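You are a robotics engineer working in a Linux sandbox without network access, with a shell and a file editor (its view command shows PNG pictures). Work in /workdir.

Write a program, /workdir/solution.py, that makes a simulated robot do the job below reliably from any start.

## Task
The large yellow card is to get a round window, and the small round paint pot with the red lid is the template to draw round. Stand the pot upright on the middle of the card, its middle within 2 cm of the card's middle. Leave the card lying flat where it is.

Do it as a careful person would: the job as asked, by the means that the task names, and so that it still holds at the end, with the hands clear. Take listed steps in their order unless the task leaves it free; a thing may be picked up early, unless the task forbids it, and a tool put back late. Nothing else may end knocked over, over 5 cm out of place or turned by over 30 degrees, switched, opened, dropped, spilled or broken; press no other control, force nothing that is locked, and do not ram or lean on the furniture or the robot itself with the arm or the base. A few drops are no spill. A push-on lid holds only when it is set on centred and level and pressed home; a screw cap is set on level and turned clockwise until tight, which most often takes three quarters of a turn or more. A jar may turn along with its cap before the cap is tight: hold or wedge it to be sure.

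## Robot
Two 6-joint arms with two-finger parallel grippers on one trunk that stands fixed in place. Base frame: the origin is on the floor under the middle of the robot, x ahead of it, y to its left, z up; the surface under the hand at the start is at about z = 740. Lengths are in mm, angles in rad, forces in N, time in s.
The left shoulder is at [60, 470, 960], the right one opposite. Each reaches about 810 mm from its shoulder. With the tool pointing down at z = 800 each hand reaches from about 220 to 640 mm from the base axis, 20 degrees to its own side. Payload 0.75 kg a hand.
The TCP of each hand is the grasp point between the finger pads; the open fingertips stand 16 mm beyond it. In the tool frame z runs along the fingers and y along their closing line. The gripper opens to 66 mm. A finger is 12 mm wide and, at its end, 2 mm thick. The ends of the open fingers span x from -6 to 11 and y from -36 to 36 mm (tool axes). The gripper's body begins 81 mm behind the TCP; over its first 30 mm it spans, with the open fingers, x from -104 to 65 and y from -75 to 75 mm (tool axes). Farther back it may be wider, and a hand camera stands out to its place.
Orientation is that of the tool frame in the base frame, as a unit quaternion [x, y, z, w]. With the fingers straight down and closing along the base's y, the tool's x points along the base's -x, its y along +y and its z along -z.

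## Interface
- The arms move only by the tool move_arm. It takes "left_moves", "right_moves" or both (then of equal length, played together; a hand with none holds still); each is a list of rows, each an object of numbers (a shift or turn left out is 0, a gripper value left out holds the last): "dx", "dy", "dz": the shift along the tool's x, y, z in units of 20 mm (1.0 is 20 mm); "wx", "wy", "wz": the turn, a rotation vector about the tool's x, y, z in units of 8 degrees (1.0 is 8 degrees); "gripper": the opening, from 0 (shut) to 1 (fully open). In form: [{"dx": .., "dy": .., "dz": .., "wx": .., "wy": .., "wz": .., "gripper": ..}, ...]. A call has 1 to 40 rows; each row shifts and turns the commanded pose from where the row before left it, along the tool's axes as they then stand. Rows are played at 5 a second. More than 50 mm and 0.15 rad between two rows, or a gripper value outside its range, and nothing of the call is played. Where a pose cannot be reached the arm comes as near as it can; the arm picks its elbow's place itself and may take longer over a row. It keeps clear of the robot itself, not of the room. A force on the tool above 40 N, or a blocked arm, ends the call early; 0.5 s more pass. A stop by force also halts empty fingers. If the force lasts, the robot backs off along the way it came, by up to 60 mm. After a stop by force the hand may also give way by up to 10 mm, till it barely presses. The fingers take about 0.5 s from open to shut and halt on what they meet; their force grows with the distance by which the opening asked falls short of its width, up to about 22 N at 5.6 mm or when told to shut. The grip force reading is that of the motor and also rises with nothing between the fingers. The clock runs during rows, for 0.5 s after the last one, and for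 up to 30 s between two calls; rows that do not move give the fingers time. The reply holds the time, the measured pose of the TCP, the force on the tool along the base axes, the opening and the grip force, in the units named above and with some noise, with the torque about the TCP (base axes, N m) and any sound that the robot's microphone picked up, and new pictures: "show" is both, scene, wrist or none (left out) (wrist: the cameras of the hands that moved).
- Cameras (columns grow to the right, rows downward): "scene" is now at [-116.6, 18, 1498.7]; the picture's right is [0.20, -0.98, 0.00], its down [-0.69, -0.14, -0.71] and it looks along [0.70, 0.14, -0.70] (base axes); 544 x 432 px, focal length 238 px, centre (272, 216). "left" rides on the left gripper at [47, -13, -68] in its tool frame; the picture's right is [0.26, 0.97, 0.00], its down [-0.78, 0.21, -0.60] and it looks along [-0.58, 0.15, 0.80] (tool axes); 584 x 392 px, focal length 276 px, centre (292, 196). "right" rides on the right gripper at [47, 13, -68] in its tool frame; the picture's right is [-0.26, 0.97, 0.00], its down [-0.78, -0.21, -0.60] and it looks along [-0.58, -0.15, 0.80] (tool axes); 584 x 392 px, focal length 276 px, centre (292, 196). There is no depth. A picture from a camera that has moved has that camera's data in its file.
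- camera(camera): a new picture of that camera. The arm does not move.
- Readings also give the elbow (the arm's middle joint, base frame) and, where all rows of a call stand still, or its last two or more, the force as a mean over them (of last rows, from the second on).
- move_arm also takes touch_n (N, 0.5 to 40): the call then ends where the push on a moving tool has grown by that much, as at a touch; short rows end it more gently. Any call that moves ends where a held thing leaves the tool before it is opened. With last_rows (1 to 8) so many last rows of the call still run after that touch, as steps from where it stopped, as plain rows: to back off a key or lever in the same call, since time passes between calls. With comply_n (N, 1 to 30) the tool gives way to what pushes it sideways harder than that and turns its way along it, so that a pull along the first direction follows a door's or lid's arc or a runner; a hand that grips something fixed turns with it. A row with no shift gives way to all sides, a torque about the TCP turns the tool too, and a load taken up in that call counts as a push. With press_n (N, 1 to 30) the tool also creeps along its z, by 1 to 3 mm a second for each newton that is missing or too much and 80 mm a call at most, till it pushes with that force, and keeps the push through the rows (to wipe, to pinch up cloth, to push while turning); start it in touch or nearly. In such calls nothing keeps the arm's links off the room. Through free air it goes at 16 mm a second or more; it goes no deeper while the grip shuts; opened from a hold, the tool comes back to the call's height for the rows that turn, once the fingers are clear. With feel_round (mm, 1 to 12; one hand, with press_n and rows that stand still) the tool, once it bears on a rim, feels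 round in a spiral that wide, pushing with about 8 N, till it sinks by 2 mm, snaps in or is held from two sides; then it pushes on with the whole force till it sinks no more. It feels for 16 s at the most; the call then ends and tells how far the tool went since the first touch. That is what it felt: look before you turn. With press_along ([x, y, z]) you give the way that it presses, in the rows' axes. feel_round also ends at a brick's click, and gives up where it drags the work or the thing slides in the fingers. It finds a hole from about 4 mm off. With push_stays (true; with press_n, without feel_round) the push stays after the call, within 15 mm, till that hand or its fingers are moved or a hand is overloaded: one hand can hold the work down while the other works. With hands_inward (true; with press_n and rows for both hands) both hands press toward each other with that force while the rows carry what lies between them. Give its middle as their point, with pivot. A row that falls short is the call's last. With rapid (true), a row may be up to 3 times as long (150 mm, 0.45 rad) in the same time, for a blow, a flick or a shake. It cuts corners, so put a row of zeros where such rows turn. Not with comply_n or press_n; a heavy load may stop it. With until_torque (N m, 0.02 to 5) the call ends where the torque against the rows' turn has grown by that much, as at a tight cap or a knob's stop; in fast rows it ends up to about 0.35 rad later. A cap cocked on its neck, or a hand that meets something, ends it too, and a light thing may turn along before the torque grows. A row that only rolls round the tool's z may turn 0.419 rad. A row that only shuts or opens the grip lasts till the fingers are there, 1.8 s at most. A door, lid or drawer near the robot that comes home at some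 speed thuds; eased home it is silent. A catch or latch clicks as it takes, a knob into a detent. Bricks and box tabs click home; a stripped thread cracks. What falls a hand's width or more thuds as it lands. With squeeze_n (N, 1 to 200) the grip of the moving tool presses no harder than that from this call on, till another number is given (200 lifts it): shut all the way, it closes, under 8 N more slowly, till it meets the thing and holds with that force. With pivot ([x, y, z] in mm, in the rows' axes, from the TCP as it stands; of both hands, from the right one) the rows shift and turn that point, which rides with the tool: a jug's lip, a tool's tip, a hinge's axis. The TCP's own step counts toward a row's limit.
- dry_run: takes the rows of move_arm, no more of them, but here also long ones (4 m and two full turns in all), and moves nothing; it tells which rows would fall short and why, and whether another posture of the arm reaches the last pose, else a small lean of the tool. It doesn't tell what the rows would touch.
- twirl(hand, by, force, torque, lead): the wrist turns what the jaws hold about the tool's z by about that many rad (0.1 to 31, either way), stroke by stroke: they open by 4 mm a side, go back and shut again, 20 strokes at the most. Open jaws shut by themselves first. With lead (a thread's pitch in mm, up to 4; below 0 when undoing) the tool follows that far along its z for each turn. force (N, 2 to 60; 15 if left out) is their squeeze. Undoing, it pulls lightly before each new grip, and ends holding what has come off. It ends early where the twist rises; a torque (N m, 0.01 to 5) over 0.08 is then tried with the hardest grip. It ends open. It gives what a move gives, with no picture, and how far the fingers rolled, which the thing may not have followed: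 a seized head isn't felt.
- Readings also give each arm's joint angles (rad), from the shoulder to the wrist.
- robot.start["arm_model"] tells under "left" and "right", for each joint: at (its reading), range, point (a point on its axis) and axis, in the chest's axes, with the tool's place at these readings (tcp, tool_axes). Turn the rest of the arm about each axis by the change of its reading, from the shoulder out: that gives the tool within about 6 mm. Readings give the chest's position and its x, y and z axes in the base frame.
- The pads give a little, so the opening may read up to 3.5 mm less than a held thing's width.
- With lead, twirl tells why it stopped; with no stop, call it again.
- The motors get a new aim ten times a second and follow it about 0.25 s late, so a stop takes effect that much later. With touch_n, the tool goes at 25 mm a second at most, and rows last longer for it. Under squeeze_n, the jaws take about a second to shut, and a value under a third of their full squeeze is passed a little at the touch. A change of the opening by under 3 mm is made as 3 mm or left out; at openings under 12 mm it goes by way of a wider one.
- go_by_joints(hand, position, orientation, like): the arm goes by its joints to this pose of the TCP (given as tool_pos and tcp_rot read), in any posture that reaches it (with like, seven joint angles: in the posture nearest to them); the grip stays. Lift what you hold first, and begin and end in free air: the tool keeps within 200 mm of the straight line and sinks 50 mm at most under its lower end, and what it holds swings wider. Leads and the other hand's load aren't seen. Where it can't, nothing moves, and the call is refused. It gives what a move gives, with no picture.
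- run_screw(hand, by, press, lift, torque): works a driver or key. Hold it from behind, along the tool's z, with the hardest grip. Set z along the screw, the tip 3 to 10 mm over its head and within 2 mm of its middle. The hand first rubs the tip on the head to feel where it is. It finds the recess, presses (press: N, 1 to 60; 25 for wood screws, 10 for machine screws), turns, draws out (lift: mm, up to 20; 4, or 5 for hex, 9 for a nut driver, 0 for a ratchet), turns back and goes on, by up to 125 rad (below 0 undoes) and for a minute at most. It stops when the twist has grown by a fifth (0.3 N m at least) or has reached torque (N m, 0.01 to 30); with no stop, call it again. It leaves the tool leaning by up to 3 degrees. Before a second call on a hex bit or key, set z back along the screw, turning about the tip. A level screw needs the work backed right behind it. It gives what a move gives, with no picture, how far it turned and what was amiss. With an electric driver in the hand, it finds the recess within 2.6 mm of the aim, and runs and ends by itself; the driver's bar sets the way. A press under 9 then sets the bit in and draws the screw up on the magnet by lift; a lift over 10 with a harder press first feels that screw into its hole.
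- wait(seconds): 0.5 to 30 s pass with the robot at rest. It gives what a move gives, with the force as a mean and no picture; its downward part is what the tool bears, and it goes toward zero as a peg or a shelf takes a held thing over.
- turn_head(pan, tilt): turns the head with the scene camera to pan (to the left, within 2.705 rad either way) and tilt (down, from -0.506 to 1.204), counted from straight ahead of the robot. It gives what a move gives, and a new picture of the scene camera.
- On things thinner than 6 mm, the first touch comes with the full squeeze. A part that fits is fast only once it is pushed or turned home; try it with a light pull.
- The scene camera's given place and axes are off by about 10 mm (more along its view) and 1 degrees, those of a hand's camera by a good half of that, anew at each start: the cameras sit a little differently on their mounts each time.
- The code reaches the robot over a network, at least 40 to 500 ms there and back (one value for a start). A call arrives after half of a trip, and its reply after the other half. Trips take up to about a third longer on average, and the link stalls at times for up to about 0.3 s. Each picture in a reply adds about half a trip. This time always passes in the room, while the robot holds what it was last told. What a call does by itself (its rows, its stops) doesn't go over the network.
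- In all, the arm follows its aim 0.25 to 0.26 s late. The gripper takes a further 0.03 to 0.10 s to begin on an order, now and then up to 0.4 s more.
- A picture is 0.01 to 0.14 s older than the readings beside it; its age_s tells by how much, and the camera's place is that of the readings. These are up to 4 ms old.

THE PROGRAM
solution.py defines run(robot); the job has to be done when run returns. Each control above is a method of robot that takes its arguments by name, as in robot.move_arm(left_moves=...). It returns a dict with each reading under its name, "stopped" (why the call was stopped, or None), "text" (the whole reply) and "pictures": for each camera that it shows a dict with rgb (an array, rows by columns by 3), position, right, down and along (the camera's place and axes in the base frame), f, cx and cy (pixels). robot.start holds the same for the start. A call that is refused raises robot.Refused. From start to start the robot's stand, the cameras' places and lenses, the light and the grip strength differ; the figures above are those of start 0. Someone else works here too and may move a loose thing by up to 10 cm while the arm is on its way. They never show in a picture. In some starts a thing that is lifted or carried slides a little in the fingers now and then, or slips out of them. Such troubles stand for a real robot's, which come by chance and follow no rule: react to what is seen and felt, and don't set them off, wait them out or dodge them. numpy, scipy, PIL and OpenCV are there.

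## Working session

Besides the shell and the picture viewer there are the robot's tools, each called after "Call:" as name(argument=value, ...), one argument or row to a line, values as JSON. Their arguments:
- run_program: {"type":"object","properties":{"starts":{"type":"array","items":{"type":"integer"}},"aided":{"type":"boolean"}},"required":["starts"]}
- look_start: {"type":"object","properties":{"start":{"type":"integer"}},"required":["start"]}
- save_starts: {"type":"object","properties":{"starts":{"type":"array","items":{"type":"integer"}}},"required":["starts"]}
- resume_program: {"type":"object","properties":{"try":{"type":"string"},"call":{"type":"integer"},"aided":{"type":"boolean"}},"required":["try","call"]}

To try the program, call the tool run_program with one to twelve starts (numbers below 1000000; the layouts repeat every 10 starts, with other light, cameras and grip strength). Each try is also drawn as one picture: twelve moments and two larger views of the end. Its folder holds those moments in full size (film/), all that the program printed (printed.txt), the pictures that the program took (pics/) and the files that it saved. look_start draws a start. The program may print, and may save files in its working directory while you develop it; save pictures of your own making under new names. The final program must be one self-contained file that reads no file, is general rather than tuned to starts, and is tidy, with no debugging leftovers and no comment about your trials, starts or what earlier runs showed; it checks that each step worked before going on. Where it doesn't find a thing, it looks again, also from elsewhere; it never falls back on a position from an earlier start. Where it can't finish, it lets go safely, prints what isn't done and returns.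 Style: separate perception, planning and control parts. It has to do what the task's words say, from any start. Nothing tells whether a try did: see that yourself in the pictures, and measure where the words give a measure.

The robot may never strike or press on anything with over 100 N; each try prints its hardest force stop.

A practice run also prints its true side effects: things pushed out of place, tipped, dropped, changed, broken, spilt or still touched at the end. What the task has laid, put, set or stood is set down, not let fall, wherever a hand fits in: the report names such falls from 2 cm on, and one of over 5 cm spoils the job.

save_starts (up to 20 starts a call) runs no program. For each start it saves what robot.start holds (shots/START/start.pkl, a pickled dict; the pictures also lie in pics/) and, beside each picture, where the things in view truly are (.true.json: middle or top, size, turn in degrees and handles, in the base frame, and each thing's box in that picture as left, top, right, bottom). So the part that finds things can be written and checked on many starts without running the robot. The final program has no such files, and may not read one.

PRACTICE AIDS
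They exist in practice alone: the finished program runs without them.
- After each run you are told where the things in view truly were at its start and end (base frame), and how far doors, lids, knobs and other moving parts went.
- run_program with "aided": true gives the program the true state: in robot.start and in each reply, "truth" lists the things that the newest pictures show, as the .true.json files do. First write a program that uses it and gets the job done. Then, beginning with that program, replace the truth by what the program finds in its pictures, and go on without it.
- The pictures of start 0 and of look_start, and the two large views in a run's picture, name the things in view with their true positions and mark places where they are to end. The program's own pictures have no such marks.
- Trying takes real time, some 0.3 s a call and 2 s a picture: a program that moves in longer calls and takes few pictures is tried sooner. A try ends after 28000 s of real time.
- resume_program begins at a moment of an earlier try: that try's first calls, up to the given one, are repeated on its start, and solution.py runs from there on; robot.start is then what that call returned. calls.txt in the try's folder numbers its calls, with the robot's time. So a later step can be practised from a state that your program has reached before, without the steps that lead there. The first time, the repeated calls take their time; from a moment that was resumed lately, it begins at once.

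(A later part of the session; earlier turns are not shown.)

Call:
run_program(
  starts=[888004,5047,5032,5097,5004,5092,5071,5024,5035,5077,5031,5030],
)

```text
start 888004: the program ran to its end; ended at 210 s after 127 calls; force stops 0; side effects: none; picture: runs/021_start888004/film.png
truly, at the start (base frame, mm): paint pot middle [380.0, 10.0, 760.0], turned -90.0 degrees; perforated card middle [593.0, 146.0, 744.0], its own corners [[522.0, 249.0, 742.0], [514.0, 50.0, 742.0], [664.0, 44.0, 742.0], [672.0, 243.0, 742.0]], 100% lying open; steel ruler middle [601.0, 321.0, 742.0], turned 179.0 degrees; cutting mat middle [600.0, 150.0, 741.0], turned -90.0 degrees; paint pot lid middle [380.0, 10.0, 776.0], turned -90.0 degrees; paper strip middle [500.0, -114.0, 740.0], its own corners [[402.0, -78.0, 740.0], [595.0, -160.0, 740.0], [599.0, -151.0, 740.0], [406.0, -69.0, 740.0]], 100% lying open; paper folding stick middle [485.0, -225.0, 743.0], turned -4.0 degrees; glue stick cap middle [605.0, -215.0, 816.0], turned -90.0 degrees; perforated card middle [495.0, 585.0, 742.0], its own corners [[417.0, 682.0, 740.0], [424.0, 483.0, 740.0], [573.0, 488.0, 740.0], [566.0, 687.0, 740.0]], 100% lying open; glue stick middle [605.0, -215.0, 778.0], turned -90.0 degrees; wooden gift tag middle [465.0, -350.0, 741.0], turned -96.0 degrees; postcard middle [655.0, 570.0, 740.0], its own corners [[617.0, 651.0, 740.0], [594.0, 505.0, 742.0], [693.0, 489.0, 740.0], [716.0, 635.0, 740.0]], 100% lying open; paper scrap middle [795.0, 435.0, 741.0], its own corners [[760.0, 449.0, 740.0], [823.0, 409.0, 742.0], [830.0, 421.0, 742.0], [767.0, 461.0, 740.0]], 100% lying open; punch drawer middle [839.0, 320.0, 748.0], slid to 0.0 (shut 0.0, open 92.0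); eraser middle [600.0, -290.0, 745.0], turned -22.0 degrees; circle punch ram middle [865.0, 320.0, 777.0], slid to -0.0 (shut 0.0, open 4.0)
truly, at the end (base frame, mm): paint pot middle [598.0, 144.0, 762.0], turned -66.0 degrees; perforated card middle [593.0, 146.0, 743.0], its own corners [[522.0, 249.0, 742.0], [514.0, 49.0, 742.0], [664.0, 43.0, 742.0], [672.0, 243.0, 742.0]], 100% lying open; wooden gift tag middle [465.0, -350.0, 741.0], turned -96.0 degrees; wooden gift tag middle [460.0, -445.0, 741.0], turned -85.0 degrees; paper folding stick middle [485.0, -225.0, 743.0], turned -4.0 degrees; glue stick cap middle [605.0, -215.0, 816.0], turned -90.0 degrees; perforated card middle [495.0, 585.0, 742.0], its own corners [[417.0, 682.0, 740.0], [424.0, 483.0, 740.0], [573.0, 488.0, 740.0], [566.0, 687.0, 740.0]], 100% lying open; wooden plaque middle [590.0, -415.0, 743.0], turned -86.0 degrees; steel ruler middle [601.0, 321.0, 742.0], turned 179.0 degrees; eraser middle [600.0, -290.0, 745.0], turned -22.0 degrees; glue stick middle [605.0, -215.0, 778.0], turned -90.0 degrees; paper strip middle [500.0, -114.0, 740.0], its own corners [[402.0, -78.0, 740.0], [595.0, -160.0, 740.0], [599.0, -151.0, 740.0], [406.0, -69.0, 740.0]], 100% lying open; green-backed scouring sponge middle [580.0, -575.0, 756.0]; paint pot lid middle [598.0, 144.0, 779.0], turned -66.0 degrees
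truly, parts that move: punch drawer slides from 0 (shut) to 92 (open) mm: 0 at the start, 0 to 0 on the way, 0 at the end; circle punch ram slides from 0 (shut) to 4 (open) mm: -0 at the start, -0 to -0 on the way, -0 at the end; corner rounder button slides from 0 (shut) to 8 (open) mm: -0 at the start, -0 to -0 on the way, -0 at the end; embosser upper die slides from 0 (shut) to 4 (open) mm: -0 at the start, -0 to -0 on the way, -0 at the end; embosser lever turns from 0 (shut) to 28 (open) degrees: -0 at the start, -0 to -0 on the way, -0 at the end; circle punch lever turns from 0 (shut) to 24 (open) degrees: -0 at the start, -0 to -0 on the way, -0 at the end
Setback: the pot isn't before the fingers any more.
Setback: the pot isn't before the fingers any more.
Setback: the pot isn't before the fingers any more.
Setback: the pot isn't before the fingers any more.
Setback: the pot isn't before the fingers any more.
Done: the pot stands upright on the card, 4 mm from its middle.

start 5047: the program ran to its end; ended at 85 s after 45 calls; force stops 0; side effects: none; picture: runs/021_start5047/film.png
truly, at the start (base frame, mm): paint pot middle [380.0, 10.0, 760.0], turned -90.0 degrees; perforated card middle [593.0, 146.0, 744.0], its own corners [[522.0, 249.0, 742.0], [514.0, 50.0, 742.0], [664.0, 44.0, 742.0], [672.0, 243.0, 742.0]], 100% lying open; paint pot lid middle [380.0, 10.0, 776.0], turned -90.0 degrees; paper strip middle [500.0, -114.0, 740.0], its own corners [[402.0, -78.0, 740.0], [595.0, -160.0, 740.0], [599.0, -151.0, 740.0], [406.0, -69.0, 740.0]], 100% lying open; paper folding stick middle [485.0, -225.0, 743.0], turned -4.0 degrees; cutting mat middle [600.0, 150.0, 741.0], turned -90.0 degrees; steel ruler middle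 [601.0, 321.0, 742.0], turned 179.0 degrees; glue stick cap middle [605.0, -215.0, 816.0], turned -90.0 degrees; glue stick middle [605.0, -215.0, 778.0], turned -90.0 degrees; wooden gift tag middle [465.0, -350.0, 741.0], turned -96.0 degrees; eraser middle [600.0, -290.0, 745.0], turned -22.0 degrees; wooden gift tag middle [460.0, -445.0, 741.0], turned -85.0 degrees; perforated card middle [495.0, 585.0, 742.0], its own corners [[417.0, 682.0, 740.0], [424.0, 483.0, 740.0], [573.0, 488.0, 740.0], [566.0, 687.0, 740.0]], 100% lying open
truly, at the end (base frame, mm): paint pot middle [595.0, 142.0, 762.0], turned -65.0 degrees; perforated card middle [595.0, 145.0, 743.0], its own corners [[524.0, 248.0, 742.0], [516.0, 48.0, 742.0], [665.0, 42.0, 742.0], [674.0, 241.0, 742.0]], 100% lying open; wooden gift tag middle [465.0, -350.0, 741.0], turned -96.0 degrees; wooden gift tag middle [460.0, -445.0, 741.0], turned -85.0 degrees; paper folding stick middle [485.0, -225.0, 743.0], turned -4.0 degrees; perforated card middle [495.0, 585.0, 742.0], its own corners [[417.0, 682.0, 740.0], [424.0, 483.0, 740.0], [573.0, 488.0, 740.0], [566.0, 687.0, 740.0]], 100% lying open; glue stick cap middle [605.0, -215.0, 816.0], turned -90.0 degrees; wooden plaque middle [590.0, -415.0, 743.0], turned -86.0 degrees; steel ruler middle [601.0, 321.0, 742.0], turned 179.0 degrees; eraser middle [600.0, -290.0, 745.0], turned -22.0 degrees; glue stick middle [605.0, -215.0, 778.0], turned -90.0 degrees; paper strip middle [500.0, -114.0, 740.0], its own corners [[402.0, -78.0, 740.0], [595.0, -160.0, 740.0], [599.0, -151.0, 740.0], [406.0, -69.0, 740.0]], 100% lying open; green-backed scouring sponge middle [580.0, -575.0, 756.0]; paint pot lid middle [595.0, 142.0, 779.0], turned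 -65.0 degrees
truly, parts that move: corner rounder button slides from 0 (shut) to 8 (open) mm: -0 at the start, -0 to -0 on the way, -0 at the end; punch drawer slides from 0 (shut) to 92 (open) mm: 0 at the start, 0 to 0 on the way, 0 at the end; embosser lever turns from 0 (shut) to 28 (open) degrees: -0 at the start, -0 to -0 on the way, -0 at the end; circle punch lever turns from 0 (shut) to 24 (open) degrees: -0 at the start, -0 to -0 on the way, -0 at the end; embosser upper die slides from 0 (shut) to 4 (open) mm: -0 at the start, -0 to -0 on the way, -0 at the end
Done: the pot stands upright on the card, 3 mm from its middle.

start 5032: the program ran to its end; ended at 63 s after 40 calls; force stops 0; side effects: none; picture: runs/021_start5032/film.png
truly, at the start (base frame, mm): paint pot middle [380.0, -40.0, 760.0], turned -90.0 degrees; perforated card middle [593.0, 96.0, 744.0], its own corners [[522.0, 199.0, 742.0], [514.0, -1.0, 742.0], [664.0, -7.0, 742.0], [672.0, 193.0, 742.0]], 100% lying open; paint pot lid middle [380.0, -40.0, 776.0], turned -90.0 degrees; paper strip middle [500.0, -164.0, 740.0], its own corners [[402.0, -128.0, 740.0], [595.0, -210.0, 740.0], [599.0, -201.0, 740.0], [406.0, -119.0, 740.0]], 100% lying open; paper folding stick middle [485.0, -275.0, 743.0], turned -4.0 degrees; glue stick cap middle [605.0, -265.0, 816.0], turned -90.0 degrees; glue stick middle [605.0, -265.0, 778.0], turned -90.0 degrees; steel ruler middle [601.0, 271.0, 742.0], turned 179.0 degrees; cutting mat middle [600.0, 100.0, 741.0], turned -90.0 degrees; wooden gift tag middle [465.0, -400.0, 741.0], turned -96.0 degrees; eraser middle [600.0, -340.0, 745.0], turned -22.0 degrees; thanks stamp middle [705.0, -278.0, 768.0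], turned -71.0 degrees; wooden gift tag middle [460.0, -495.0, 741.0], turned -85.0 degrees; wooden plaque middle [590.0, -465.0, 743.0], turned -86.0 degrees; perforated card middle [495.0, 535.0, 742.0], its own corners [[417.0, 632.0, 740.0], [424.0, 432.0, 740.0], [574.0, 438.0, 740.0], [567.0, 637.0, 740.0]], 100% lying open; for you stamp middle [728.0, -347.0, 768.0], turned -114.0 degrees
truly, at the end (base frame, mm): paint pot middle [594.0, 98.0, 762.0], turned -67.0 degrees; perforated card middle [593.0, 96.0, 743.0], its own corners [[522.0, 199.0, 742.0], [514.0, -1.0, 742.0], [664.0, -7.0, 742.0], [672.0, 192.0, 742.0]], 100% lying open; wooden gift tag middle [465.0, -400.0, 741.0], turned -96.0 degrees; wooden gift tag middle [460.0, -495.0, 741.0], turned -85.0 degrees; paper folding stick middle [485.0, -275.0, 743.0], turned -4.0 degrees; perforated card middle [495.0, 535.0, 742.0], its own corners [[417.0, 632.0, 740.0], [424.0, 432.0, 740.0], [574.0, 438.0, 740.0], [567.0, 637.0, 740.0]], 100% lying open; glue stick cap middle [605.0, -265.0, 816.0], turned -90.0 degrees; paper strip middle [500.0, -164.0, 740.0], its own corners [[402.0, -128.0, 740.0], [595.0, -210.0, 740.0], [599.0, -201.0, 740.0], [406.0, -119.0, 740.0]], 100% lying open; glue stick middle [605.0, -265.0, 778.0], turned -90.0 degrees; eraser middle [600.0, -340.0, 745.0], turned -22.0 degrees; wooden plaque middle [590.0, -465.0, 743.0], turned -86.0 degrees; steel ruler middle [601.0, 271.0, 742.0], turned 179.0 degrees
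truly, parts that move: corner rounder button slides from 0 (shut) to 8 (open) mm: -0 at the start, -0 to -0 on the way, -0 at the end; punch drawer slides from 0 (shut) to 92 (open) mm: 0 at the start, 0 to 0 on the way, 0 at the end; embosser lever turns from 0 (shut) to 28 (open) degrees: -0 at the start, -0 to -0 on the way, -0 at the end; embosser upper die slides from 0 (shut) to 4 (open) mm: -0 at the start, -0 to -0 on the way, -0 at the end; circle punch ram slides from 0 (shut) to 4 (open) mm: -0 at the start, -0 to -0 on the way, -0 at the end
Done: the pot stands upright on the card, 3 mm from its middle.

start 5097: the program ran to its end; ended at 70 s after 40 calls; force stops 0; side effects: none; picture: runs/021_start5097/film.png
truly, at the start (base frame, mm): paint pot middle [380.0, 10.0, 760.0], turned -90.0 degrees; perforated card middle [593.0, 146.0, 744.0], its own corners [[522.0, 249.0, 742.0], [514.0, 50.0, 742.0], [664.0, 44.0, 742.0], [672.0, 243.0, 742.0]], 100% lying open; paint pot lid middle [380.0, 10.0, 776.0], turned -90.0 degrees; paper strip middle [500.0, -114.0, 740.0], its own corners [[402.0, -78.0, 740.0], [595.0, -160.0, 740.0], [599.0, -151.0, 740.0], [406.0, -69.0, 740.0]], 100% lying open; paper folding stick middle [485.0, -225.0, 743.0], turned -4.0 degrees; glue stick cap middle [605.0, -215.0, 816.0], turned -90.0 degrees; glue stick middle [605.0, -215.0, 778.0], turned -90.0 degrees; wooden gift tag middle [465.0, -350.0, 741.0], turned -96.0 degrees; eraser middle [600.0, -290.0, 745.0], turned -22.0 degrees; cutting mat middle [600.0, 150.0, 741.0], turned -90.0 degrees; steel ruler middle [601.0, 321.0, 742.0], turned 179.0 degrees; thanks stamp middle [705.0, -228.0, 768.0], turned -71.0 degrees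; wooden gift tag middle [460.0, -445.0, 741.0], turned -85.0 degrees; wooden plaque middle [590.0, -415.0, 743.0], turned -86.0 degrees; for you stamp middle [728.0, -297.0, 768.0], turned -114.0 degrees; hello stamp middle [684.0, -378.0, 768.0], turned -84.0 degrees
truly, at the end (base frame, mm): paint pot middle [594.0, 143.0, 762.0], turned -65.0 degrees; perforated card middle [594.0, 146.0, 743.0], its own corners [[522.0, 249.0, 742.0], [515.0, 49.0, 742.0], [665.0, 43.0, 742.0], [672.0, 243.0, 742.0]], 100% lying open; wooden gift tag middle [465.0, -350.0, 741.0], turned -96.0 degrees; wooden gift tag middle [460.0, -445.0, 741.0], turned -85.0 degrees; paper folding stick middle [485.0, -225.0, 743.0], turned -4.0 degrees; perforated card middle [495.0, 585.0, 742.0], its own corners [[417.0, 682.0, 740.0], [424.0, 483.0, 740.0], [573.0, 488.0, 740.0], [566.0, 687.0, 740.0]], 100% lying open; glue stick cap middle [605.0, -215.0, 816.0], turned -90.0 degrees; wooden plaque middle [590.0, -415.0, 743.0], turned -86.0 degrees; steel ruler middle [601.0, 321.0, 742.0], turned 179.0 degrees; eraser middle [600.0, -290.0, 745.0], turned -22.0 degrees; glue stick middle [605.0, -215.0, 778.0], turned -90.0 degrees; paper strip middle [500.0, -114.0, 740.0], its own corners [[402.0, -78.0, 740.0], [595.0, -160.0, 740.0], [599.0, -151.0, 740.0], [406.0, -69.0, 740.0]], 100% lying open; green-backed scouring sponge middle [580.0, -575.0, 756.0]; paint pot lid middle [594.0, 143.0, 779.0], turned -65.0 degrees
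truly, parts that move: corner rounder button slides from 0 (shut) to 8 (open) mm: -0 at the start, -0 to -0 on the way, -0 at the end; punch drawer slides from 0 (shut) to 92 (open) mm: 0 at the start, 0 to 0 on the way, 0 at the end; embosser lever turns from 0 (shut) to 28 (open) degrees: -0 at the start, -0 to -0 on the way, -0 at the end; circle punch ram slides from 0 (shut) to 4 (open) mm: -0 at the start, -0 to -0 on the way, -0 at the end; circle punch lever turns from 0 (shut) to 24 (open) degrees: -0 at the start, -0 to -0 on the way, -0 at the end; embosser upper die slides from 0 (shut) to 4 (open) mm: -0 at the start, -0 to -0 on the way, -0 at the end
Done: the pot stands upright on the card, 4 mm from its middle.

start 5004: the program ran to its end; ended at 63 s after 41 calls; force stops 0; side effects: none; picture: runs/021_start5004/film.png
truly, at the start (base frame, mm): paint pot middle [380.0, 10.0, 760.0], turned -90.0 degrees; perforated card middle [593.0, 146.0, 744.0], its own corners [[522.0, 249.0, 742.0], [514.0, 49.0, 742.0], [664.0, 43.0, 742.0], [672.0, 243.0, 742.0]], 100% lying open; paint pot lid middle [380.0, 10.0, 776.0], turned -90.0 degrees; paper strip middle [500.0, -114.0, 740.0], its own corners [[402.0, -78.0, 740.0], [595.0, -160.0, 740.0], [599.0, -151.0, 740.0], [406.0, -69.0, 740.0]], 100% lying open; paper folding stick middle [485.0, -225.0, 743.0], turned -4.0 degrees; glue stick cap middle [605.0, -215.0, 816.0], turned -90.0 degrees; glue stick middle [605.0, -215.0, 778.0], turned -90.0 degrees; steel ruler middle [601.0, 321.0, 742.0], turned 179.0 degrees; cutting mat middle [600.0, 150.0, 741.0], turned -90.0 degrees; wooden gift tag middle [465.0, -350.0, 741.0], turned -96.0 degrees; eraser middle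 [600.0, -290.0, 745.0], turned -22.0 degrees; perforated card middle [495.0, 585.0, 742.0], its own corners [[417.0, 682.0, 740.0], [424.0, 482.0, 740.0], [574.0, 488.0, 740.0], [567.0, 687.0, 740.0]], 100% lying open
truly, at the end (base frame, mm): paint pot middle [598.0, 144.0, 762.0], turned -68.0 degrees; perforated card middle [594.0, 146.0, 743.0], its own corners [[523.0, 249.0, 742.0], [514.0, 49.0, 742.0], [664.0, 42.0, 742.0], [673.0, 242.0, 742.0]], 100% lying open; wooden gift tag middle [465.0, -350.0, 741.0], turned -96.0 degrees; wooden gift tag middle [460.0, -445.0, 741.0], turned -85.0 degrees; paper folding stick middle [485.0, -225.0, 743.0], turned -4.0 degrees; glue stick cap middle [605.0, -215.0, 816.0], turned -90.0 degrees; wooden plaque middle [590.0, -415.0, 743.0], turned -86.0 degrees; perforated card middle [495.0, 585.0, 742.0], its own corners [[417.0, 682.0, 740.0], [424.0, 482.0, 740.0], [574.0, 488.0, 740.0], [567.0, 687.0, 740.0]], 100% lying open; steel ruler middle [601.0, 321.0, 742.0], turned 179.0 degrees; eraser middle [600.0, -290.0, 745.0], turned -22.0 degrees; glue stick middle [605.0, -215.0, 778.0], turned -90.0 degrees; paper strip middle [500.0, -114.0, 740.0], its own corners [[402.0, -78.0, 740.0], [595.0, -160.0, 740.0], [599.0, -151.0, 740.0], [406.0, -69.0, 740.0]], 100% lying open; green-backed scouring sponge middle [580.0, -575.0, 756.0]; paint pot lid middle [598.0, 144.0, 779.0], turned -68.0 degrees
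truly, parts that move: corner rounder button slides from 0 (shut) to 8 (open) mm: -0 at the start, -0 to -0 on the way, -0 at the end; punch drawer slides from 0 (shut) to 92 (open) mm: 0 at the start, 0 to 0 on the way, 0 at the end; embosser lever turns from 0 (shut) to 28 (open) degrees: -0 at the start, -0 to -0 on the way, -0 at the end; embosser upper die slides from 0 (shut) to 4 (open) mm: -0 at the start, -0 to -0 on the way, -0 at the end
Done: the pot stands upright on the card, 3 mm from its middle.

start 5092: the program ran to its end; ended at 75 s after 41 calls; force stops 0; side effects: none; picture: runs/021_start5092/film.png
truly, at the start (base frame, mm): paint pot middle [380.0, -40.0, 760.0], turned -90.0 degrees; perforated card middle [593.0, 96.0, 744.0], its own corners [[522.0, 199.0, 742.0], [514.0, -1.0, 742.0], [664.0, -7.0, 742.0], [672.0, 193.0, 742.0]], 100% lying open; paint pot lid middle [380.0, -40.0, 776.0], turned -90.0 degrees; steel ruler middle [601.0, 271.0, 742.0], turned 179.0 degrees; paper strip middle [500.0, -164.0, 740.0], its own corners [[402.0, -128.0, 740.0], [595.0, -210.0, 740.0], [599.0, -201.0, 740.0], [406.0, -119.0, 740.0]], 100% lying open; cutting mat middle [600.0, 100.0, 741.0], turned -90.0 degrees; paper folding stick middle [485.0, -275.0, 743.0], turned -4.0 degrees; glue stick cap middle [605.0, -265.0, 816.0], turned -90.0 degrees; glue stick middle [605.0, -265.0, 778.0], turned -90.0 degrees; wooden gift tag middle [465.0, -400.0, 741.0], turned -96.0 degrees; perforated card middle [495.0, 535.0, 742.0], its own corners [[417.0, 632.0, 740.0], [424.0, 432.0, 740.0], [574.0, 438.0, 740.0], [567.0, 637.0, 740.0]], 100% lying open; eraser middle [600.0, -340.0, 745.0], turned -22.0 degrees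; postcard middle [655.0, 520.0, 740.0], its own corners [[617.0, 601.0, 740.0], [594.0, 455.0, 742.0], [693.0, 439.0, 740.0], [716.0, 585.0, 740.0]], 100% lying open
truly, at the end (base frame, mm): paint pot middle [593.0, 98.0, 762.0], turned -65.0 degrees; perforated card middle [593.0, 96.0, 743.0], its own corners [[522.0, 198.0, 742.0], [514.0, -1.0, 742.0], [664.0, -7.0, 742.0], [672.0, 193.0, 742.0]], 100% lying open; wooden gift tag middle [465.0, -400.0, 741.0], turned -96.0 degrees; wooden gift tag middle [460.0, -495.0, 741.0], turned -85.0 degrees; paper folding stick middle [485.0, -275.0, 743.0], turned -4.0 degrees; perforated card middle [495.0, 535.0, 742.0], its own corners [[417.0, 632.0, 740.0], [424.0, 432.0, 740.0], [574.0, 438.0, 740.0], [567.0, 637.0, 740.0]], 100% lying open; glue stick cap middle [605.0, -265.0, 816.0], turned -90.0 degrees; paper strip middle [500.0, -164.0, 740.0], its own corners [[402.0, -128.0, 740.0], [595.0, -210.0, 740.0], [599.0, -201.0, 740.0], [406.0, -119.0, 740.0]], 100% lying open; glue stick middle [605.0, -265.0, 778.0], turned -90.0 degrees; eraser middle [600.0, -340.0, 745.0], turned -22.0 degrees; wooden plaque middle [590.0, -465.0, 743.0], turned -86.0 degrees; steel ruler middle [601.0, 271.0, 742.0], turned 179.0 degrees
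truly, parts that move: corner rounder button slides from 0 (shut) to 8 (open) mm: -0 at the start, -0 to -0 on the way, -0 at the end; punch drawer slides from 0 (shut) to 92 (open) mm: 0 at the start, 0 to 0 on the way, 0 at the end; embosser upper die slides from 0 (shut) to 4 (open) mm: -0 at the start, -0 to -0 on the way, -0 at the end; embosser lever turns from 0 (shut) to 28 (open) degrees: -0 at the start, -0 to -0 on the way, -0 at the end; circle punch ram slides from 0 (shut) to 4 (open) mm: -0 at the start, -0 to -0 on the way, -0 at the end
Done: the pot stands upright on the card, 2 mm from its middle.

start 5071: the program ran to its end; ended at 70 s after 47 calls; force stops 0; side effects: none; picture: runs/021_start5071/film.png
truly, at the start (base frame, mm): paint pot middle [380.0, 10.0, 760.0], turned -90.0 degrees; perforated card middle [593.0, 146.0, 744.0], its own corners [[522.0, 249.0, 742.0], [514.0, 50.0, 742.0], [664.0, 44.0, 742.0], [672.0, 243.0, 742.0]], 100% lying open; paint pot lid middle [380.0, 10.0, 776.0], turned -90.0 degrees; cutting mat middle [600.0, 150.0, 741.0], turned -90.0 degrees; steel ruler middle [601.0, 321.0, 742.0], turned 179.0 degrees; paper strip middle [500.0, -114.0, 740.0], its own corners [[402.0, -78.0, 740.0], [595.0, -160.0, 740.0], [599.0, -151.0, 740.0], [406.0, -69.0, 740.0]], 100% lying open; paper folding stick middle [485.0, -225.0, 743.0], turned -4.0 degrees; glue stick cap middle [605.0, -215.0, 816.0], turned -90.0 degrees
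truly, at the end (base frame, mm): paint pot middle [598.0, 146.0, 762.0], turned -66.0 degrees; perforated card middle [593.0, 146.0, 743.0], its own corners [[522.0, 249.0, 742.0], [514.0, 49.0, 742.0], [664.0, 43.0, 742.0], [672.0, 243.0, 742.0]], 100% lying open; wooden gift tag middle [465.0, -350.0, 741.0], turned -96.0 degrees; wooden gift tag middle [460.0, -445.0, 741.0], turned -85.0 degrees; paper folding stick middle [485.0, -225.0, 743.0], turned -4.0 degrees; glue stick cap middle [605.0, -215.0, 816.0], turned -90.0 degrees; perforated card middle [495.0, 585.0, 742.0], its own corners [[417.0, 682.0, 740.0], [424.0, 483.0, 740.0], [573.0, 488.0, 740.0], [566.0, 687.0, 740.0]], 100% lying open; wooden plaque middle [590.0, -415.0, 743.0], turned -86.0 degrees; steel ruler middle [601.0, 321.0, 742.0], turned 179.0 degrees; eraser middle [600.0, -290.0, 745.0], turned -22.0 degrees; glue stick middle [605.0, -215.0, 778.0], turned -90.0 degrees; paper strip middle [500.0, -114.0, 740.0], its own corners [[402.0, -78.0, 740.0], [595.0, -160.0, 740.0], [599.0, -151.0, 740.0], [406.0, -69.0, 740.0]], 100% lying open; paint pot lid middle [598.0, 146.0, 779.0], turned -66.0 degrees; green-backed scouring sponge middle [580.0, -575.0, 756.0]
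truly, parts that move: corner rounder button slides from 0 (shut) to 8 (open) mm: -0 at the start, -0 to -0 on the way, -0 at the end; embosser upper die slides from 0 (shut) to 4 (open) mm: -0 at the start, -0 to -0 on the way, -0 at the end; punch drawer slides from 0 (shut) to 92 (open) mm: 0 at the start, 0 to 0 on the way, 0 at the end; embosser lever turns from 0 (shut) to 28 (open) degrees: -0 at the start, -0 to -0 on the way, -0 at the end; circle punch ram slides from 0 (shut) to 4 (open) mm: -0 at the start, -0 to -0 on the way, -0 at the end
Done: the pot stands upright on the card, 3 mm from its middle.

start 5024: the program ran to its end; ended at 72 s after 43 calls; force stops 0; side effects: none; picture: runs/021_start5024/film.png
truly, at the start (base frame, mm): paint pot middle [380.0, 10.0, 760.0], turned -90.0 degrees; perforated card middle [593.0, 146.0, 744.0], its own corners [[522.0, 249.0, 742.0], [514.0, 49.0, 742.0], [664.0, 43.0, 742.0], [672.0, 243.0, 742.0]], 100% lying open; paint pot lid middle [380.0, 10.0, 776.0], turned -90.0 degrees; steel ruler middle [601.0, 321.0, 742.0], turned 179.0 degrees; paper strip middle [500.0, -114.0, 740.0], its own corners [[402.0, -78.0, 740.0], [595.0, -160.0, 740.0], [599.0, -151.0, 740.0], [406.0, -69.0, 740.0]], 100% lying open; cutting mat middle [600.0, 150.0, 741.0], turned -90.0 degrees; paper folding stick middle [485.0, -225.0, 743.0], turned -4.0 degrees; glue stick cap middle [605.0, -215.0, 816.0], turned -90.0 degrees; glue stick middle [605.0, -215.0, 778.0], turned -90.0 degrees; wooden gift tag middle [465.0, -350.0, 741.0], turned -96.0 degrees; perforated card middle [495.0, 585.0, 742.0], its own corners [[417.0, 682.0, 740.0], [424.0, 482.0, 740.0], [574.0, 488.0, 740.0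], [567.0, 687.0, 740.0]], 100% lying open; eraser middle [600.0, -290.0, 745.0], turned -22.0 degrees; postcard middle [655.0, 570.0, 740.0], its own corners [[617.0, 651.0, 740.0], [594.0, 505.0, 742.0], [693.0, 489.0, 740.0], [716.0, 635.0, 740.0]], 100% lying open
truly, at the end (base frame, mm): paint pot middle [598.0, 143.0, 762.0], turned -66.0 degrees; perforated card middle [594.0, 146.0, 743.0], its own corners [[523.0, 249.0, 742.0], [514.0, 49.0, 742.0], [664.0, 43.0, 742.0], [673.0, 242.0, 742.0]], 100% lying open; wooden gift tag middle [465.0, -350.0, 741.0], turned -96.0 degrees; wooden gift tag middle [460.0, -445.0, 741.0], turned -85.0 degrees; paper folding stick middle [485.0, -225.0, 743.0], turned -4.0 degrees; glue stick cap middle [605.0, -215.0, 816.0], turned -90.0 degrees; wooden plaque middle [590.0, -415.0, 743.0], turned -86.0 degrees; perforated card middle [495.0, 585.0, 742.0], its own corners [[417.0, 682.0, 740.0], [424.0, 482.0, 740.0], [574.0, 488.0, 740.0], [567.0, 687.0, 740.0]], 100% lying open; steel ruler middle [601.0, 321.0, 742.0], turned 179.0 degrees; eraser middle [600.0, -290.0, 745.0], turned -22.0 degrees; glue stick middle [605.0, -215.0, 778.0], turned -90.0 degrees; paper strip middle [500.0, -114.0, 740.0], its own corners [[402.0, -78.0, 740.0], [595.0, -160.0, 740.0], [599.0, -151.0, 740.0], [406.0, -69.0, 740.0]], 100% lying open; green-backed scouring sponge middle [580.0, -575.0, 756.0]; paint pot lid middle [598.0, 143.0, 779.0], turned -66.0 degrees
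truly, parts that move: corner rounder button slides from 0 (shut) to 8 (open) mm: -0 at the start, -0 to -0 on the way, -0 at the end; punch drawer slides from 0 (shut) to 92 (open) mm: 0 at the start, 0 to 0 on the way, 0 at the end; embosser lever turns from 0 (shut) to 28 (open) degrees: -0 at the start, -0 to -0 on the way, -0 at the end; circle punch lever turns from 0 (shut) to 24 (open) degrees: -0 at the start, -0 to -0 on the way, -0 at the end; circle punch ram slides from 0 (shut) to 4 (open) mm: -0 at the start, -0 to -0 on the way, -0 at the end; embosser upper die slides from 0 (shut) to 4 (open) mm: -0 at the start, -0 to -0 on the way, -0 at the end
Done: the pot stands upright on the card, 7 mm from its middle.

start 5035: the program ran to its end; ended at 68 s after 41 calls; force stops 0; side effects: none; picture: runs/021_start5035/film.png
truly, at the start (base frame, mm): paint pot middle [380.0, -40.0, 760.0], turned -90.0 degrees; perforated card middle [593.0, 96.0, 744.0], its own corners [[522.0, 199.0, 742.0], [514.0, -1.0, 742.0], [664.0, -7.0, 742.0], [672.0, 193.0, 742.0]], 100% lying open; paint pot lid middle [380.0, -40.0, 776.0], turned -90.0 degrees; paper strip middle [500.0, -164.0, 740.0], its own corners [[402.0, -128.0, 740.0], [595.0, -210.0, 740.0], [599.0, -201.0, 740.0], [406.0, -119.0, 740.0]], 100% lying open; paper folding stick middle [485.0, -275.0, 743.0], turned -4.0 degrees; glue stick cap middle [605.0, -265.0, 816.0], turned -90.0 degrees; glue stick middle [605.0, -265.0, 778.0], turned -90.0 degrees; wooden gift tag middle [465.0, -400.0, 741.0], turned -96.0 degrees; eraser middle [600.0, -340.0, 745.0], turned -22.0 degrees; steel ruler middle [601.0, 271.0, 742.0], turned 179.0 degrees; thanks stamp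 middle [705.0, -278.0, 768.0], turned -71.0 degrees; wooden gift tag middle [460.0, -495.0, 741.0], turned -85.0 degrees; cutting mat middle [600.0, 100.0, 741.0], turned -90.0 degrees; wooden plaque middle [590.0, -465.0, 743.0], turned -86.0 degrees; for you stamp middle [728.0, -347.0, 768.0], turned -114.0 degrees
truly, at the end (base frame, mm): paint pot middle [595.0, 94.0, 762.0], turned -70.0 degrees; perforated card middle [594.0, 96.0, 743.0], its own corners [[523.0, 198.0, 742.0], [515.0, -1.0, 742.0], [665.0, -7.0, 742.0], [673.0, 192.0, 742.0]], 100% lying open; wooden gift tag middle [465.0, -400.0, 741.0], turned -96.0 degrees; paper folding stick middle [485.0, -275.0, 743.0], turned -4.0 degrees; wooden gift tag middle [460.0, -495.0, 741.0], turned -85.0 degrees; perforated card middle [495.0, 535.0, 742.0], its own corners [[417.0, 632.0, 740.0], [424.0, 432.0, 740.0], [574.0, 438.0, 740.0], [567.0, 637.0, 740.0]], 100% lying open; glue stick cap middle [605.0, -265.0, 816.0], turned -90.0 degrees; paper strip middle [500.0, -164.0, 740.0], its own corners [[402.0, -128.0, 740.0], [595.0, -210.0, 740.0], [599.0, -201.0, 740.0], [406.0, -119.0, 740.0]], 100% lying open; glue stick middle [605.0, -265.0, 778.0], turned -90.0 degrees; eraser middle [600.0, -340.0, 745.0], turned -22.0 degrees; wooden plaque middle [590.0, -465.0, 743.0], turned -86.0 degrees; steel ruler middle [601.0, 271.0, 742.0], turned 179.0 degrees
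truly, parts that move: corner rounder button slides from 0 (shut) to 8 (open) mm: -0 at the start, -0 to -0 on the way, -0 at the end; punch drawer slides from 0 (shut) to 92 (open) mm: 0 at the start, 0 to 0 on the way, 0 at the end; embosser lever turns from 0 (shut) to 28 (open) degrees: -0 at the start, -0 to -0 on the way, -0 at the end; circle punch ram slides from 0 (shut) to 4 (open) mm: -0 at the start, -0 to -0 on the way, -0 at the end; embosser upper die slides from 0 (shut) to 4 (open) mm: -0 at the start, -0 to -0 on the way, -0 at the end
Done: the pot stands upright on the card, 1 mm from its middle.

start 5077: the program ran to its end; ended at 62 s after 40 calls; force stops 0; side effects: none; picture: runs/021_start5077/film.png
truly, at the start (base frame, mm): paint pot middle [380.0, 10.0, 760.0], turned -90.0 degrees; perforated card middle [593.0, 146.0, 744.0], its own corners [[522.0, 249.0, 742.0], [514.0, 49.0, 742.0], [664.0, 43.0, 742.0], [672.0, 243.0, 742.0]], 100% lying open; paint pot lid middle [380.0, 10.0, 776.0], turned -90.0 degrees; paper strip middle [500.0, -114.0, 740.0], its own corners [[402.0, -78.0, 740.0], [595.0, -160.0, 740.0], [599.0, -151.0, 740.0], [406.0, -69.0, 740.0]], 100% lying open; paper folding stick middle [485.0, -225.0, 743.0], turned -4.0 degrees; glue stick cap middle [605.0, -215.0, 816.0], turned -90.0 degrees; glue stick middle [605.0, -215.0, 778.0], turned -90.0 degrees; cutting mat middle [600.0, 150.0, 741.0], turned -90.0 degrees; wooden gift tag middle [465.0, -350.0, 741.0], turned -96.0 degrees; steel ruler middle [601.0, 321.0, 742.0], turned 179.0 degrees; eraser middle [600.0, -290.0, 745.0], turned -22.0 degrees; thanks stamp middle [705.0, -228.0, 768.0], turned -71.0 degrees
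truly, at the end (base frame, mm): paint pot middle [601.0, 143.0, 762.0], turned -61.0 degrees; perforated card middle [593.0, 146.0, 743.0], its own corners [[521.0, 248.0, 742.0], [515.0, 49.0, 742.0], [665.0, 44.0, 742.0], [671.0, 243.0, 742.0]], 100% lying open; wooden gift tag middle [465.0, -350.0, 741.0], turned -96.0 degrees; wooden gift tag middle [460.0, -445.0, 741.0], turned -85.0 degrees; paper folding stick middle [485.0, -225.0, 743.0], turned -4.0 degrees; perforated card middle [495.0, 585.0, 742.0], its own corners [[417.0, 682.0, 740.0], [424.0, 482.0, 740.0], [574.0, 488.0, 740.0], [567.0, 687.0, 740.0]], 100% lying open; glue stick cap middle [605.0, -215.0, 816.0], turned -90.0 degrees; wooden plaque middle [590.0, -415.0, 743.0], turned -86.0 degrees; steel ruler middle [601.0, 321.0, 742.0], turned 179.0 degrees; eraser middle [600.0, -290.0, 745.0], turned -22.0 degrees; glue stick middle [605.0, -215.0, 778.0], turned -90.0 degrees; paper strip middle [500.0, -114.0, 740.0], its own corners [[402.0, -78.0, 740.0], [595.0, -160.0, 740.0], [599.0, -151.0, 740.0], [406.0, -69.0, 740.0]], 100% lying open; green-backed scouring sponge middle [580.0, -575.0, 756.0]; paint pot lid middle [601.0, 143.0, 779.0], turned -61.0 degrees
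truly, parts that move: corner rounder button slides from 0 (shut) to 8 (open) mm: -0 at the start, -0 to -0 on the way, -0 at the end; embosser upper die slides from 0 (shut) to 4 (open) mm: -0 at the start, -0 to -0 on the way, -0 at the end; punch drawer slides from 0 (shut) to 92 (open) mm: 0 at the start, 0 to 0 on the way, 0 at the end; embosser lever turns from 0 (shut) to 28 (open) degrees: -0 at the start, -0 to -0 on the way, -0 at the end; circle punch ram slides from 0 (shut) to 4 (open) mm: -0 at the start, -0 to -0 on the way, -0 at the end
Done: the pot stands upright on the card, 9 mm from its middle.

start 5031: the program ran to its end; ended at 58 s after 41 calls; force stops 0; side effects: none; picture: runs/021_start5031/film.png
truly, at the start (base frame, mm): paint pot middle [380.0, 10.0, 760.0], turned -90.0 degrees; perforated card middle [593.0, 146.0, 744.0], its own corners [[522.0, 249.0, 742.0], [514.0, 49.0, 742.0], [664.0, 43.0, 742.0], [672.0, 243.0, 742.0]], 100% lying open; paint pot lid middle [380.0, 10.0, 776.0], turned -90.0 degrees; paper strip middle [500.0, -114.0, 740.0], its own corners [[402.0, -78.0, 740.0], [595.0, -160.0, 740.0], [599.0, -151.0, 740.0], [406.0, -69.0, 740.0]], 100% lying open; paper folding stick middle [485.0, -225.0, 743.0], turned -4.0 degrees; glue stick cap middle [605.0, -215.0, 816.0], turned -90.0 degrees; steel ruler middle [601.0, 321.0, 742.0], turned 179.0 degrees; cutting mat middle [600.0, 150.0, 741.0], turned -90.0 degrees; glue stick middle [605.0, -215.0, 778.0], turned -90.0 degrees; wooden gift tag middle [465.0, -350.0, 741.0], turned -96.0 degrees; eraser middle [600.0, -290.0, 745.0], turned -22.0 degrees; perforated card middle [495.0, 585.0, 742.0], its own corners [[417.0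, 682.0, 740.0], [424.0, 482.0, 740.0], [574.0, 488.0, 740.0], [567.0, 687.0, 740.0]], 100% lying open
truly, at the end (base frame, mm): paint pot middle [598.0, 146.0, 762.0], turned -67.0 degrees; perforated card middle [594.0, 145.0, 743.0], its own corners [[523.0, 248.0, 742.0], [515.0, 48.0, 742.0], [665.0, 42.0, 742.0], [673.0, 242.0, 742.0]], 100% lying open; wooden gift tag middle [465.0, -350.0, 741.0], turned -96.0 degrees; wooden gift tag middle [460.0, -445.0, 741.0], turned -85.0 degrees; paper folding stick middle [485.0, -225.0, 743.0], turned -4.0 degrees; glue stick cap middle [605.0, -215.0, 816.0], turned -90.0 degrees; perforated card middle [495.0, 585.0, 742.0], its own corners [[417.0, 682.0, 740.0], [424.0, 482.0, 740.0], [574.0, 488.0, 740.0], [567.0, 687.0, 740.0]], 100% lying open; wooden plaque middle [590.0, -415.0, 743.0], turned -86.0 degrees; steel ruler middle [601.0, 321.0, 742.0], turned 179.0 degrees; eraser middle [600.0, -290.0, 745.0], turned -22.0 degrees; glue stick middle [605.0, -215.0, 778.0], turned -90.0 degrees; paper strip middle [500.0, -114.0, 740.0], its own corners [[402.0, -78.0, 740.0], [595.0, -160.0, 740.0], [599.0, -151.0, 740.0], [406.0, -69.0, 740.0]], 100% lying open; paint pot lid middle [598.0, 146.0, 779.0], turned -67.0 degrees; green-backed scouring sponge middle [580.0, -575.0, 756.0]
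truly, parts that move: corner rounder button slides from 0 (shut) to 8 (open) mm: -0 at the start, -0 to -0 on the way, -0 at the end; embosser lever turns from 0 (shut) to 28 (open) degrees: -0 at the start, -0 to -0 on the way, -0 at the end; embosser upper die slides from 0 (shut) to 4 (open) mm: -0 at the start, -0 to -0 on the way, -0 at the end; punch drawer slides from 0 (shut) to 92 (open) mm: 0 at the start, 0 to 0 on the way, 0 at the end; circle punch ram slides from 0 (shut) to 4 (open) mm: -0 at the start, -0 to -0 on the way, -0 at the end; circle punch lever turns from 0 (shut) to 24 (open) degrees: -0 at the start, -0 to -0 on the way, -0 at the end
Done: the pot stands upright on the card, 3 mm from its middle.

start 5030: the program ran to its end; ended at 71 s after 42 calls; force stops 0; side effects: none; picture: runs/021_start5030/film.png
truly, at the start (base frame, mm): paint pot middle [430.0, 10.0, 760.0], turned -90.0 degrees; perforated card middle [643.0, 146.0, 744.0], its own corners [[572.0, 249.0, 742.0], [564.0, 50.0, 742.0], [714.0, 44.0, 742.0], [722.0, 243.0, 742.0]], 100% lying open; green-backed scouring sponge middle [630.0, -575.0, 756.0]; paint pot lid middle [430.0, 10.0, 776.0], turned -90.0 degrees; wooden gift tag middle [510.0, -445.0, 741.0], turned -85.0 degrees; paint brush middle [680.0, -504.0, 745.0], turned 3.0 degrees; cutting mat middle [650.0, 150.0, 741.0], turned -90.0 degrees; steel ruler middle [651.0, 321.0, 742.0], turned 179.0 degrees; wooden plaque middle [640.0, -415.0, 743.0], turned -86.0 degrees; wooden gift tag middle [515.0, -350.0, 741.0], turned -96.0 degrees; congrats stamp middle [757.0, -453.0, 768.0], turned -128.0 degrees
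truly, at the end (base frame, mm): paint pot middle [645.0, 145.0, 762.0], turned -84.0 degrees; perforated card middle [643.0, 146.0, 743.0], its own corners [[572.0, 249.0, 742.0], [564.0, 49.0, 742.0], [714.0, 43.0, 742.0], [722.0, 243.0, 742.0]], 100% lying open; wooden gift tag middle [515.0, -350.0, 741.0], turned -96.0 degrees; wooden gift tag middle [510.0, -445.0, 741.0], turned -85.0 degrees; paper folding stick middle [535.0, -225.0, 743.0], turned -4.0 degrees; perforated card middle [545.0, 585.0, 742.0], its own corners [[467.0, 682.0, 740.0], [474.0, 483.0, 740.0], [623.0, 488.0, 740.0], [616.0, 687.0, 740.0]], 100% lying open; glue stick cap middle [655.0, -215.0, 816.0], turned -90.0 degrees; wooden plaque middle [640.0, -415.0, 743.0], turned -86.0 degrees
truly, parts that move: corner rounder button slides from 0 (shut) to 8 (open) mm: -0 at the start, -0 to -0 on the way, -0 at the end; punch drawer slides from 0 (shut) to 92 (open) mm: 0 at the start, 0 to 0 on the way, 0 at the end; circle punch ram slides from 0 (shut) to 4 (open) mm: -0 at the start, -0 to -0 on the way, -0 at the end; embosser lever turns from 0 (shut) to 28 (open) degrees: -0 at the start, -0 to -0 on the way, -0 at the end; circle punch lever turns from 0 (shut) to 24 (open) degrees: -0 at the start, -0 to -0 on the way, -0 at the end; embosser upper die slides from 0 (shut) to 4 (open) mm: -0 at the start, -0 to -0 on the way, -0 at the end
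Done: the pot stands upright on the card, 1 mm from its middle.
```

```bash
cd /workdir; grep -n -B3 -A1 "NONE\|Setback" runs/021_start888004/trace.txt | head -70; cat dev/t8.py; cat dev/t7.py
```

```text
20-   #13 move_arm t=23.1 l [381.9, 7.0, 767.3] F [-8.4, 11.3, 6.0] w 66.0 
21-   #14 move_arm t=24.0 l [383.2, 4.7, 764.4] F [-8.7, 11.5, 6.4] w 66.0 
22-   #15 move_arm t=25.0 l [383.4, 4.4, 764.5] F [-8.6, 12.0, 6.1] w 66.0 
23:sight_pot NONE truth None
24:Setback: the pot isn't before the fingers any more.
25-   #16 move_arm t=28.7 l [381.9, 7.6, 857.7] F [1.0, -0.3, -7.7] w 66.0 
--
45-   #30 move_arm t=52.2 l [382.5, 5.3, 768.3] F [-6.5, 8.3, 6.4] w 66.0 
46-   #31 move_arm t=53.1 l [382.6, 4.9, 764.9] F [-8.2, 12.1, 6.1] w 66.0 
47-   #32 move_arm t=54.1 l [382.8, 4.7, 765.0] F [-7.6, 9.9, 6.0] w 66.0 
48:sight_pot NONE truth None
49:Setback: the pot isn't before the fingers any more.
50-   #33 move_arm t=57.8 l [379.7, 8.0, 854.4] F [1.5, -1.6, -8.3] w 66.0 
--
70-   #47 move_arm t=81.3 l [382.5, 6.1, 768.3] F [-7.5, 12.0, 5.4] w 66.0 
71-   #48 move_arm t=82.2 l [383.1, 4.4, 764.6] F [-8.1, 11.9, 5.9] w 66.0 
72-   #49 move_arm t=83.1 l [383.3, 4.1, 764.6] F [-6.8, 11.6, 5.3] w 66.0 
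73:sight_pot NONE truth None
74:Setback: the pot isn't before the fingers any more.
75-   #50 move_arm t=86.8 l [379.9, 6.5, 854.2] F [0.5, 0.0, -10.1] w 66.0 
--
96-   #65 move_arm t=111.3 l [381.5, 7.6, 767.3] F [-8.2, 12.5, 6.0] w 66.0 
97-   #66 move_arm t=112.3 l [382.3, 5.8, 764.1] F [-7.8, 11.8, 7.0] w 66.0 
98-   #67 move_arm t=113.2 l [382.4, 5.2, 764.0] F [-8.1, 12.3, 6.0] w 66.0 
99:sight_pot NONE truth None
100:Setback: the pot isn't before the fingers any more.
101-   #68 move_arm t=116.9 l [379.1, 7.8, 853.7] F [0.6, -0.3, -9.6] w 66.0 
--
123-   #84 move_arm t=142.3 l [381.5, 6.1, 767.4] F [-7.5, 11.9, 5.8] w 66.0 
124-   #85 move_arm t=143.2 l [382.5, 4.3, 764.8] F [-7.8, 13.2, 6.0] w 66.0 
125-   #86 move_arm t=144.2 l [382.6, 4.0, 764.8] F [-8.1, 12.0, 6.5] w 66.0 
126:sight_pot NONE truth None
127:Setback: the pot isn't before the fingers any more.
128-   #87 move_arm t=147.9 l [380.7, 6.0, 852.9] F [1.5, -0.5, -9.5] w 66.0 
import sys,pickle
sys.path.insert(0,'dev')
import main
from main import *
np.set_printoptions(precision=2,suppress=True,linewidth=200)
ims=[]
for a in sys.argv[1:]:
    run,i=a.split(':');i=int(i)
    log=pickle.load(open(f'runs/{run}/log.pkl','rb'))
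    class Rb: start=log[0][2]
    L=Arm(Rb,'left')
    L.mount=calibrate_mount(L.given_mount,[r['pictures']['left']['rgb'] for n,k,r in log if 'left' in (r.get('pictures') or {}) and r.get('left_width',0)>65][:2])
    r=log[i][2];L._read(r);rgb=r['pictures']['left']['rgb'];col=Colours(rgb);v=HandView(col,L.pose)
    f=main.fit_lid
    def g(m,vv,rim,e):
        lid,q=f(m,vv,rim,e);print(a,lid.centre,np.degrees(L.pose.axes@lid.axis),round(q,2),len(rim))
        im=cv2.resize(np.ascontiguousarray(rgb[:,:,::-1]),None,fx=2,fy=2)
        for p in rim: cv2.circle(im,tuple(int(2*x+1) for x in p),2,(255,255,0),-1)
        cv2.polylines(im,[cv2.convexHull(np.rint((lid.outline(L.mount)*2+.5)*8).astype(np.int32))],True,(0,255,0),1,cv2.LINE_AA,3)
        cv2.putText(im,'%.2f'%q,(300,500),0,0.8,(0,255,255),2)
        ims.append(im[:520,260:900]);return lid,q
    main.fit_lid=g
    measure_lids(L.mount,v);main.fit_lid=f
while len(ims)%3: ims.append(ims[0]*0)
cv2.imwrite('dev/z.png',np.vstack([np.hstack(ims[r:r+3]) for r in range(0,len(ims),3)]))
import sys,pickle,json,time
sys.path.insert(0,'dev')
from main import *
np.set_printoptions(precision=1,suppress=True,linewidth=200)
ims=[]
for a in sys.argv[1:]:
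    run,i=a.split(':');i=int(i)
    log=pickle.load(open(f'runs/{run}/log.pkl','rb'))
    class Rb: start=log[0][2]
    L=Arm(Rb,'left')
    L.mount=calibrate_mount(L.given_mount,[r['pictures']['left']['rgb'] for n,k,r in log if 'left' in (r.get('pictures') or {}) and r.get('left_width',0)>65][:2])
    r=log[i][2];L._read(r);rgb=r['pictures']['left']['rgb'];col=Colours(rgb);v=HandView(col,L.pose);lids=list(measure_lids(L.mount,v))
    print(a,L.width,[(lid.centre,np.degrees(L.pose.axes@lid.axis)) for lid in lids])
    im=np.ascontiguousarray(rgb[:,:,::-1])
    for m,c in((glossy_redness(col.image)>0,(255,255,0)),(col.yellow>0,(255,0,0))):
        cv2.drawContours(im,cv2.findContours(m.astype(np.uint8),cv2.RETR_LIST,cv2.CHAIN_APPROX_NONE)[0],-1,c,1)
    for lid in lids:
        cv2.polylines(im,[cv2.convexHull(np.rint(lid.outline(L.mount)*8).astype(np.int32))],True,(0,255,0),1,cv2.LINE_AA,3)
        if L.width<60:
            for p in card_rim_past_pot(L.mount,v,lid): cv2.circle(im,tuple(int(x) for x in p),2,(0,0,255),-1)
    cv2.putText(im,a,(4,280),0,0.6,(0,255,255),2);ims.append(im[:290])
while len(ims)%3: ims.append(ims[0]*0)
cv2.imwrite('dev/z.png',np.vstack([np.hstack(ims[r:r+3]) for r in range(0,len(ims),3)]))
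```

```bash
cd /workdir; python3 dev/t7.py 021_start888004:{5,8,10,12,15,32} ; grep -n "sight_\|measure" runs/021_start888004/trace.txt | tail -18
```

```text
021_start888004:5 66.0 [(array([-28.9,   3.2, 171.1]), array([-2.3, -6.3, 56.9]))]
021_start888004:8 66.0 [(array([ 6.6,  3.4, 62.7]), array([-3.2, -5.4, 57. ]))]
021_start888004:10 66.0 [(array([ 2.3,  1.2, 41.2]), array([-2. , -4.5, 57.1]))]
021_start888004:12 66.0 [(array([ 3.9,  0.6, 20.2]), array([-2.2, -4.2, 57.1]))]
021_start888004:15 66.0 []
021_start888004:32 66.0 []
99:sight_pot NONE truth None
110:sight_pot [-28.9   2.7 169.6] base [378.7   0.3 766.2] skew [ 4.8 -3.5 -1.9] truth None
114:sight_pot [ 5.5  2.  61. ] base [379.3   6.  767.3] skew [ 4.5 -3.7 -2.4] truth None
118:sight_pot [ 1.7  0.1 40.4] base [380.4   6.9 767.3] skew [ 3.1 -3.4 -1.8] truth None
122:sight_pot [ 2.7  0.3 18.3] base [380.8   7.2 767.4] skew [ 3.6 -3.5 -2. ] truth None
126:sight_pot NONE truth None
137:sight_pot [-28.2   3.7 168.7] base [379.2  -0.  767.2] skew [ 4.8 -3.8 -1.9] truth None
141:sight_pot [ 5.4  2.4 62.1] base [379.3   5.8 767. ] skew [ 4.5 -3.7 -2.5] truth None
144:sight_pot [ 1.1  0.9 40.9] base [380.3   7.  767.1] skew [ 2.9 -3.1 -1.7] truth None
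147:sight_pot [ 1.5  0.5 18.7] base [380.8   7.3 767.4] skew [ 3.5 -3.2 -1.9] truth None
151:sight_pot [ 2.4  0.1 -5.9] base [380.8   8.5 768.4] skew [ 3.6 -3.4 -2. ] truth None
154:sight_held_lid [ 2.9  0.3 -6.8] axis [-2.2 -5.7] truth None
158:sight_held_lid [ 3.   0.3 -7. ] axis [-1.7 -7.5] truth None
161:sight_held_lid [ 2.8  0.2 -6.6] axis [-0.6 -6.4] truth None
164:sight_held_lid [ 2.7  0.4 -6.4] axis [ 0.1 -5.8] truth None
165:measure_card [598.  140.1 734.6] [199.2 151.5] moved [ 3.9 -4.   2.2] card-lid [  9.8  -5.4 -64.2] truth None
169:sight_held_lid [ 2.2  0.8 -5.2] axis [-0.1 -5. ] truth None
180:sight_pot [-11.3   9.6 170.7] base [601.9 135.7 758.2] skew [ 4.1 -1.3 -1.7] truth None
```

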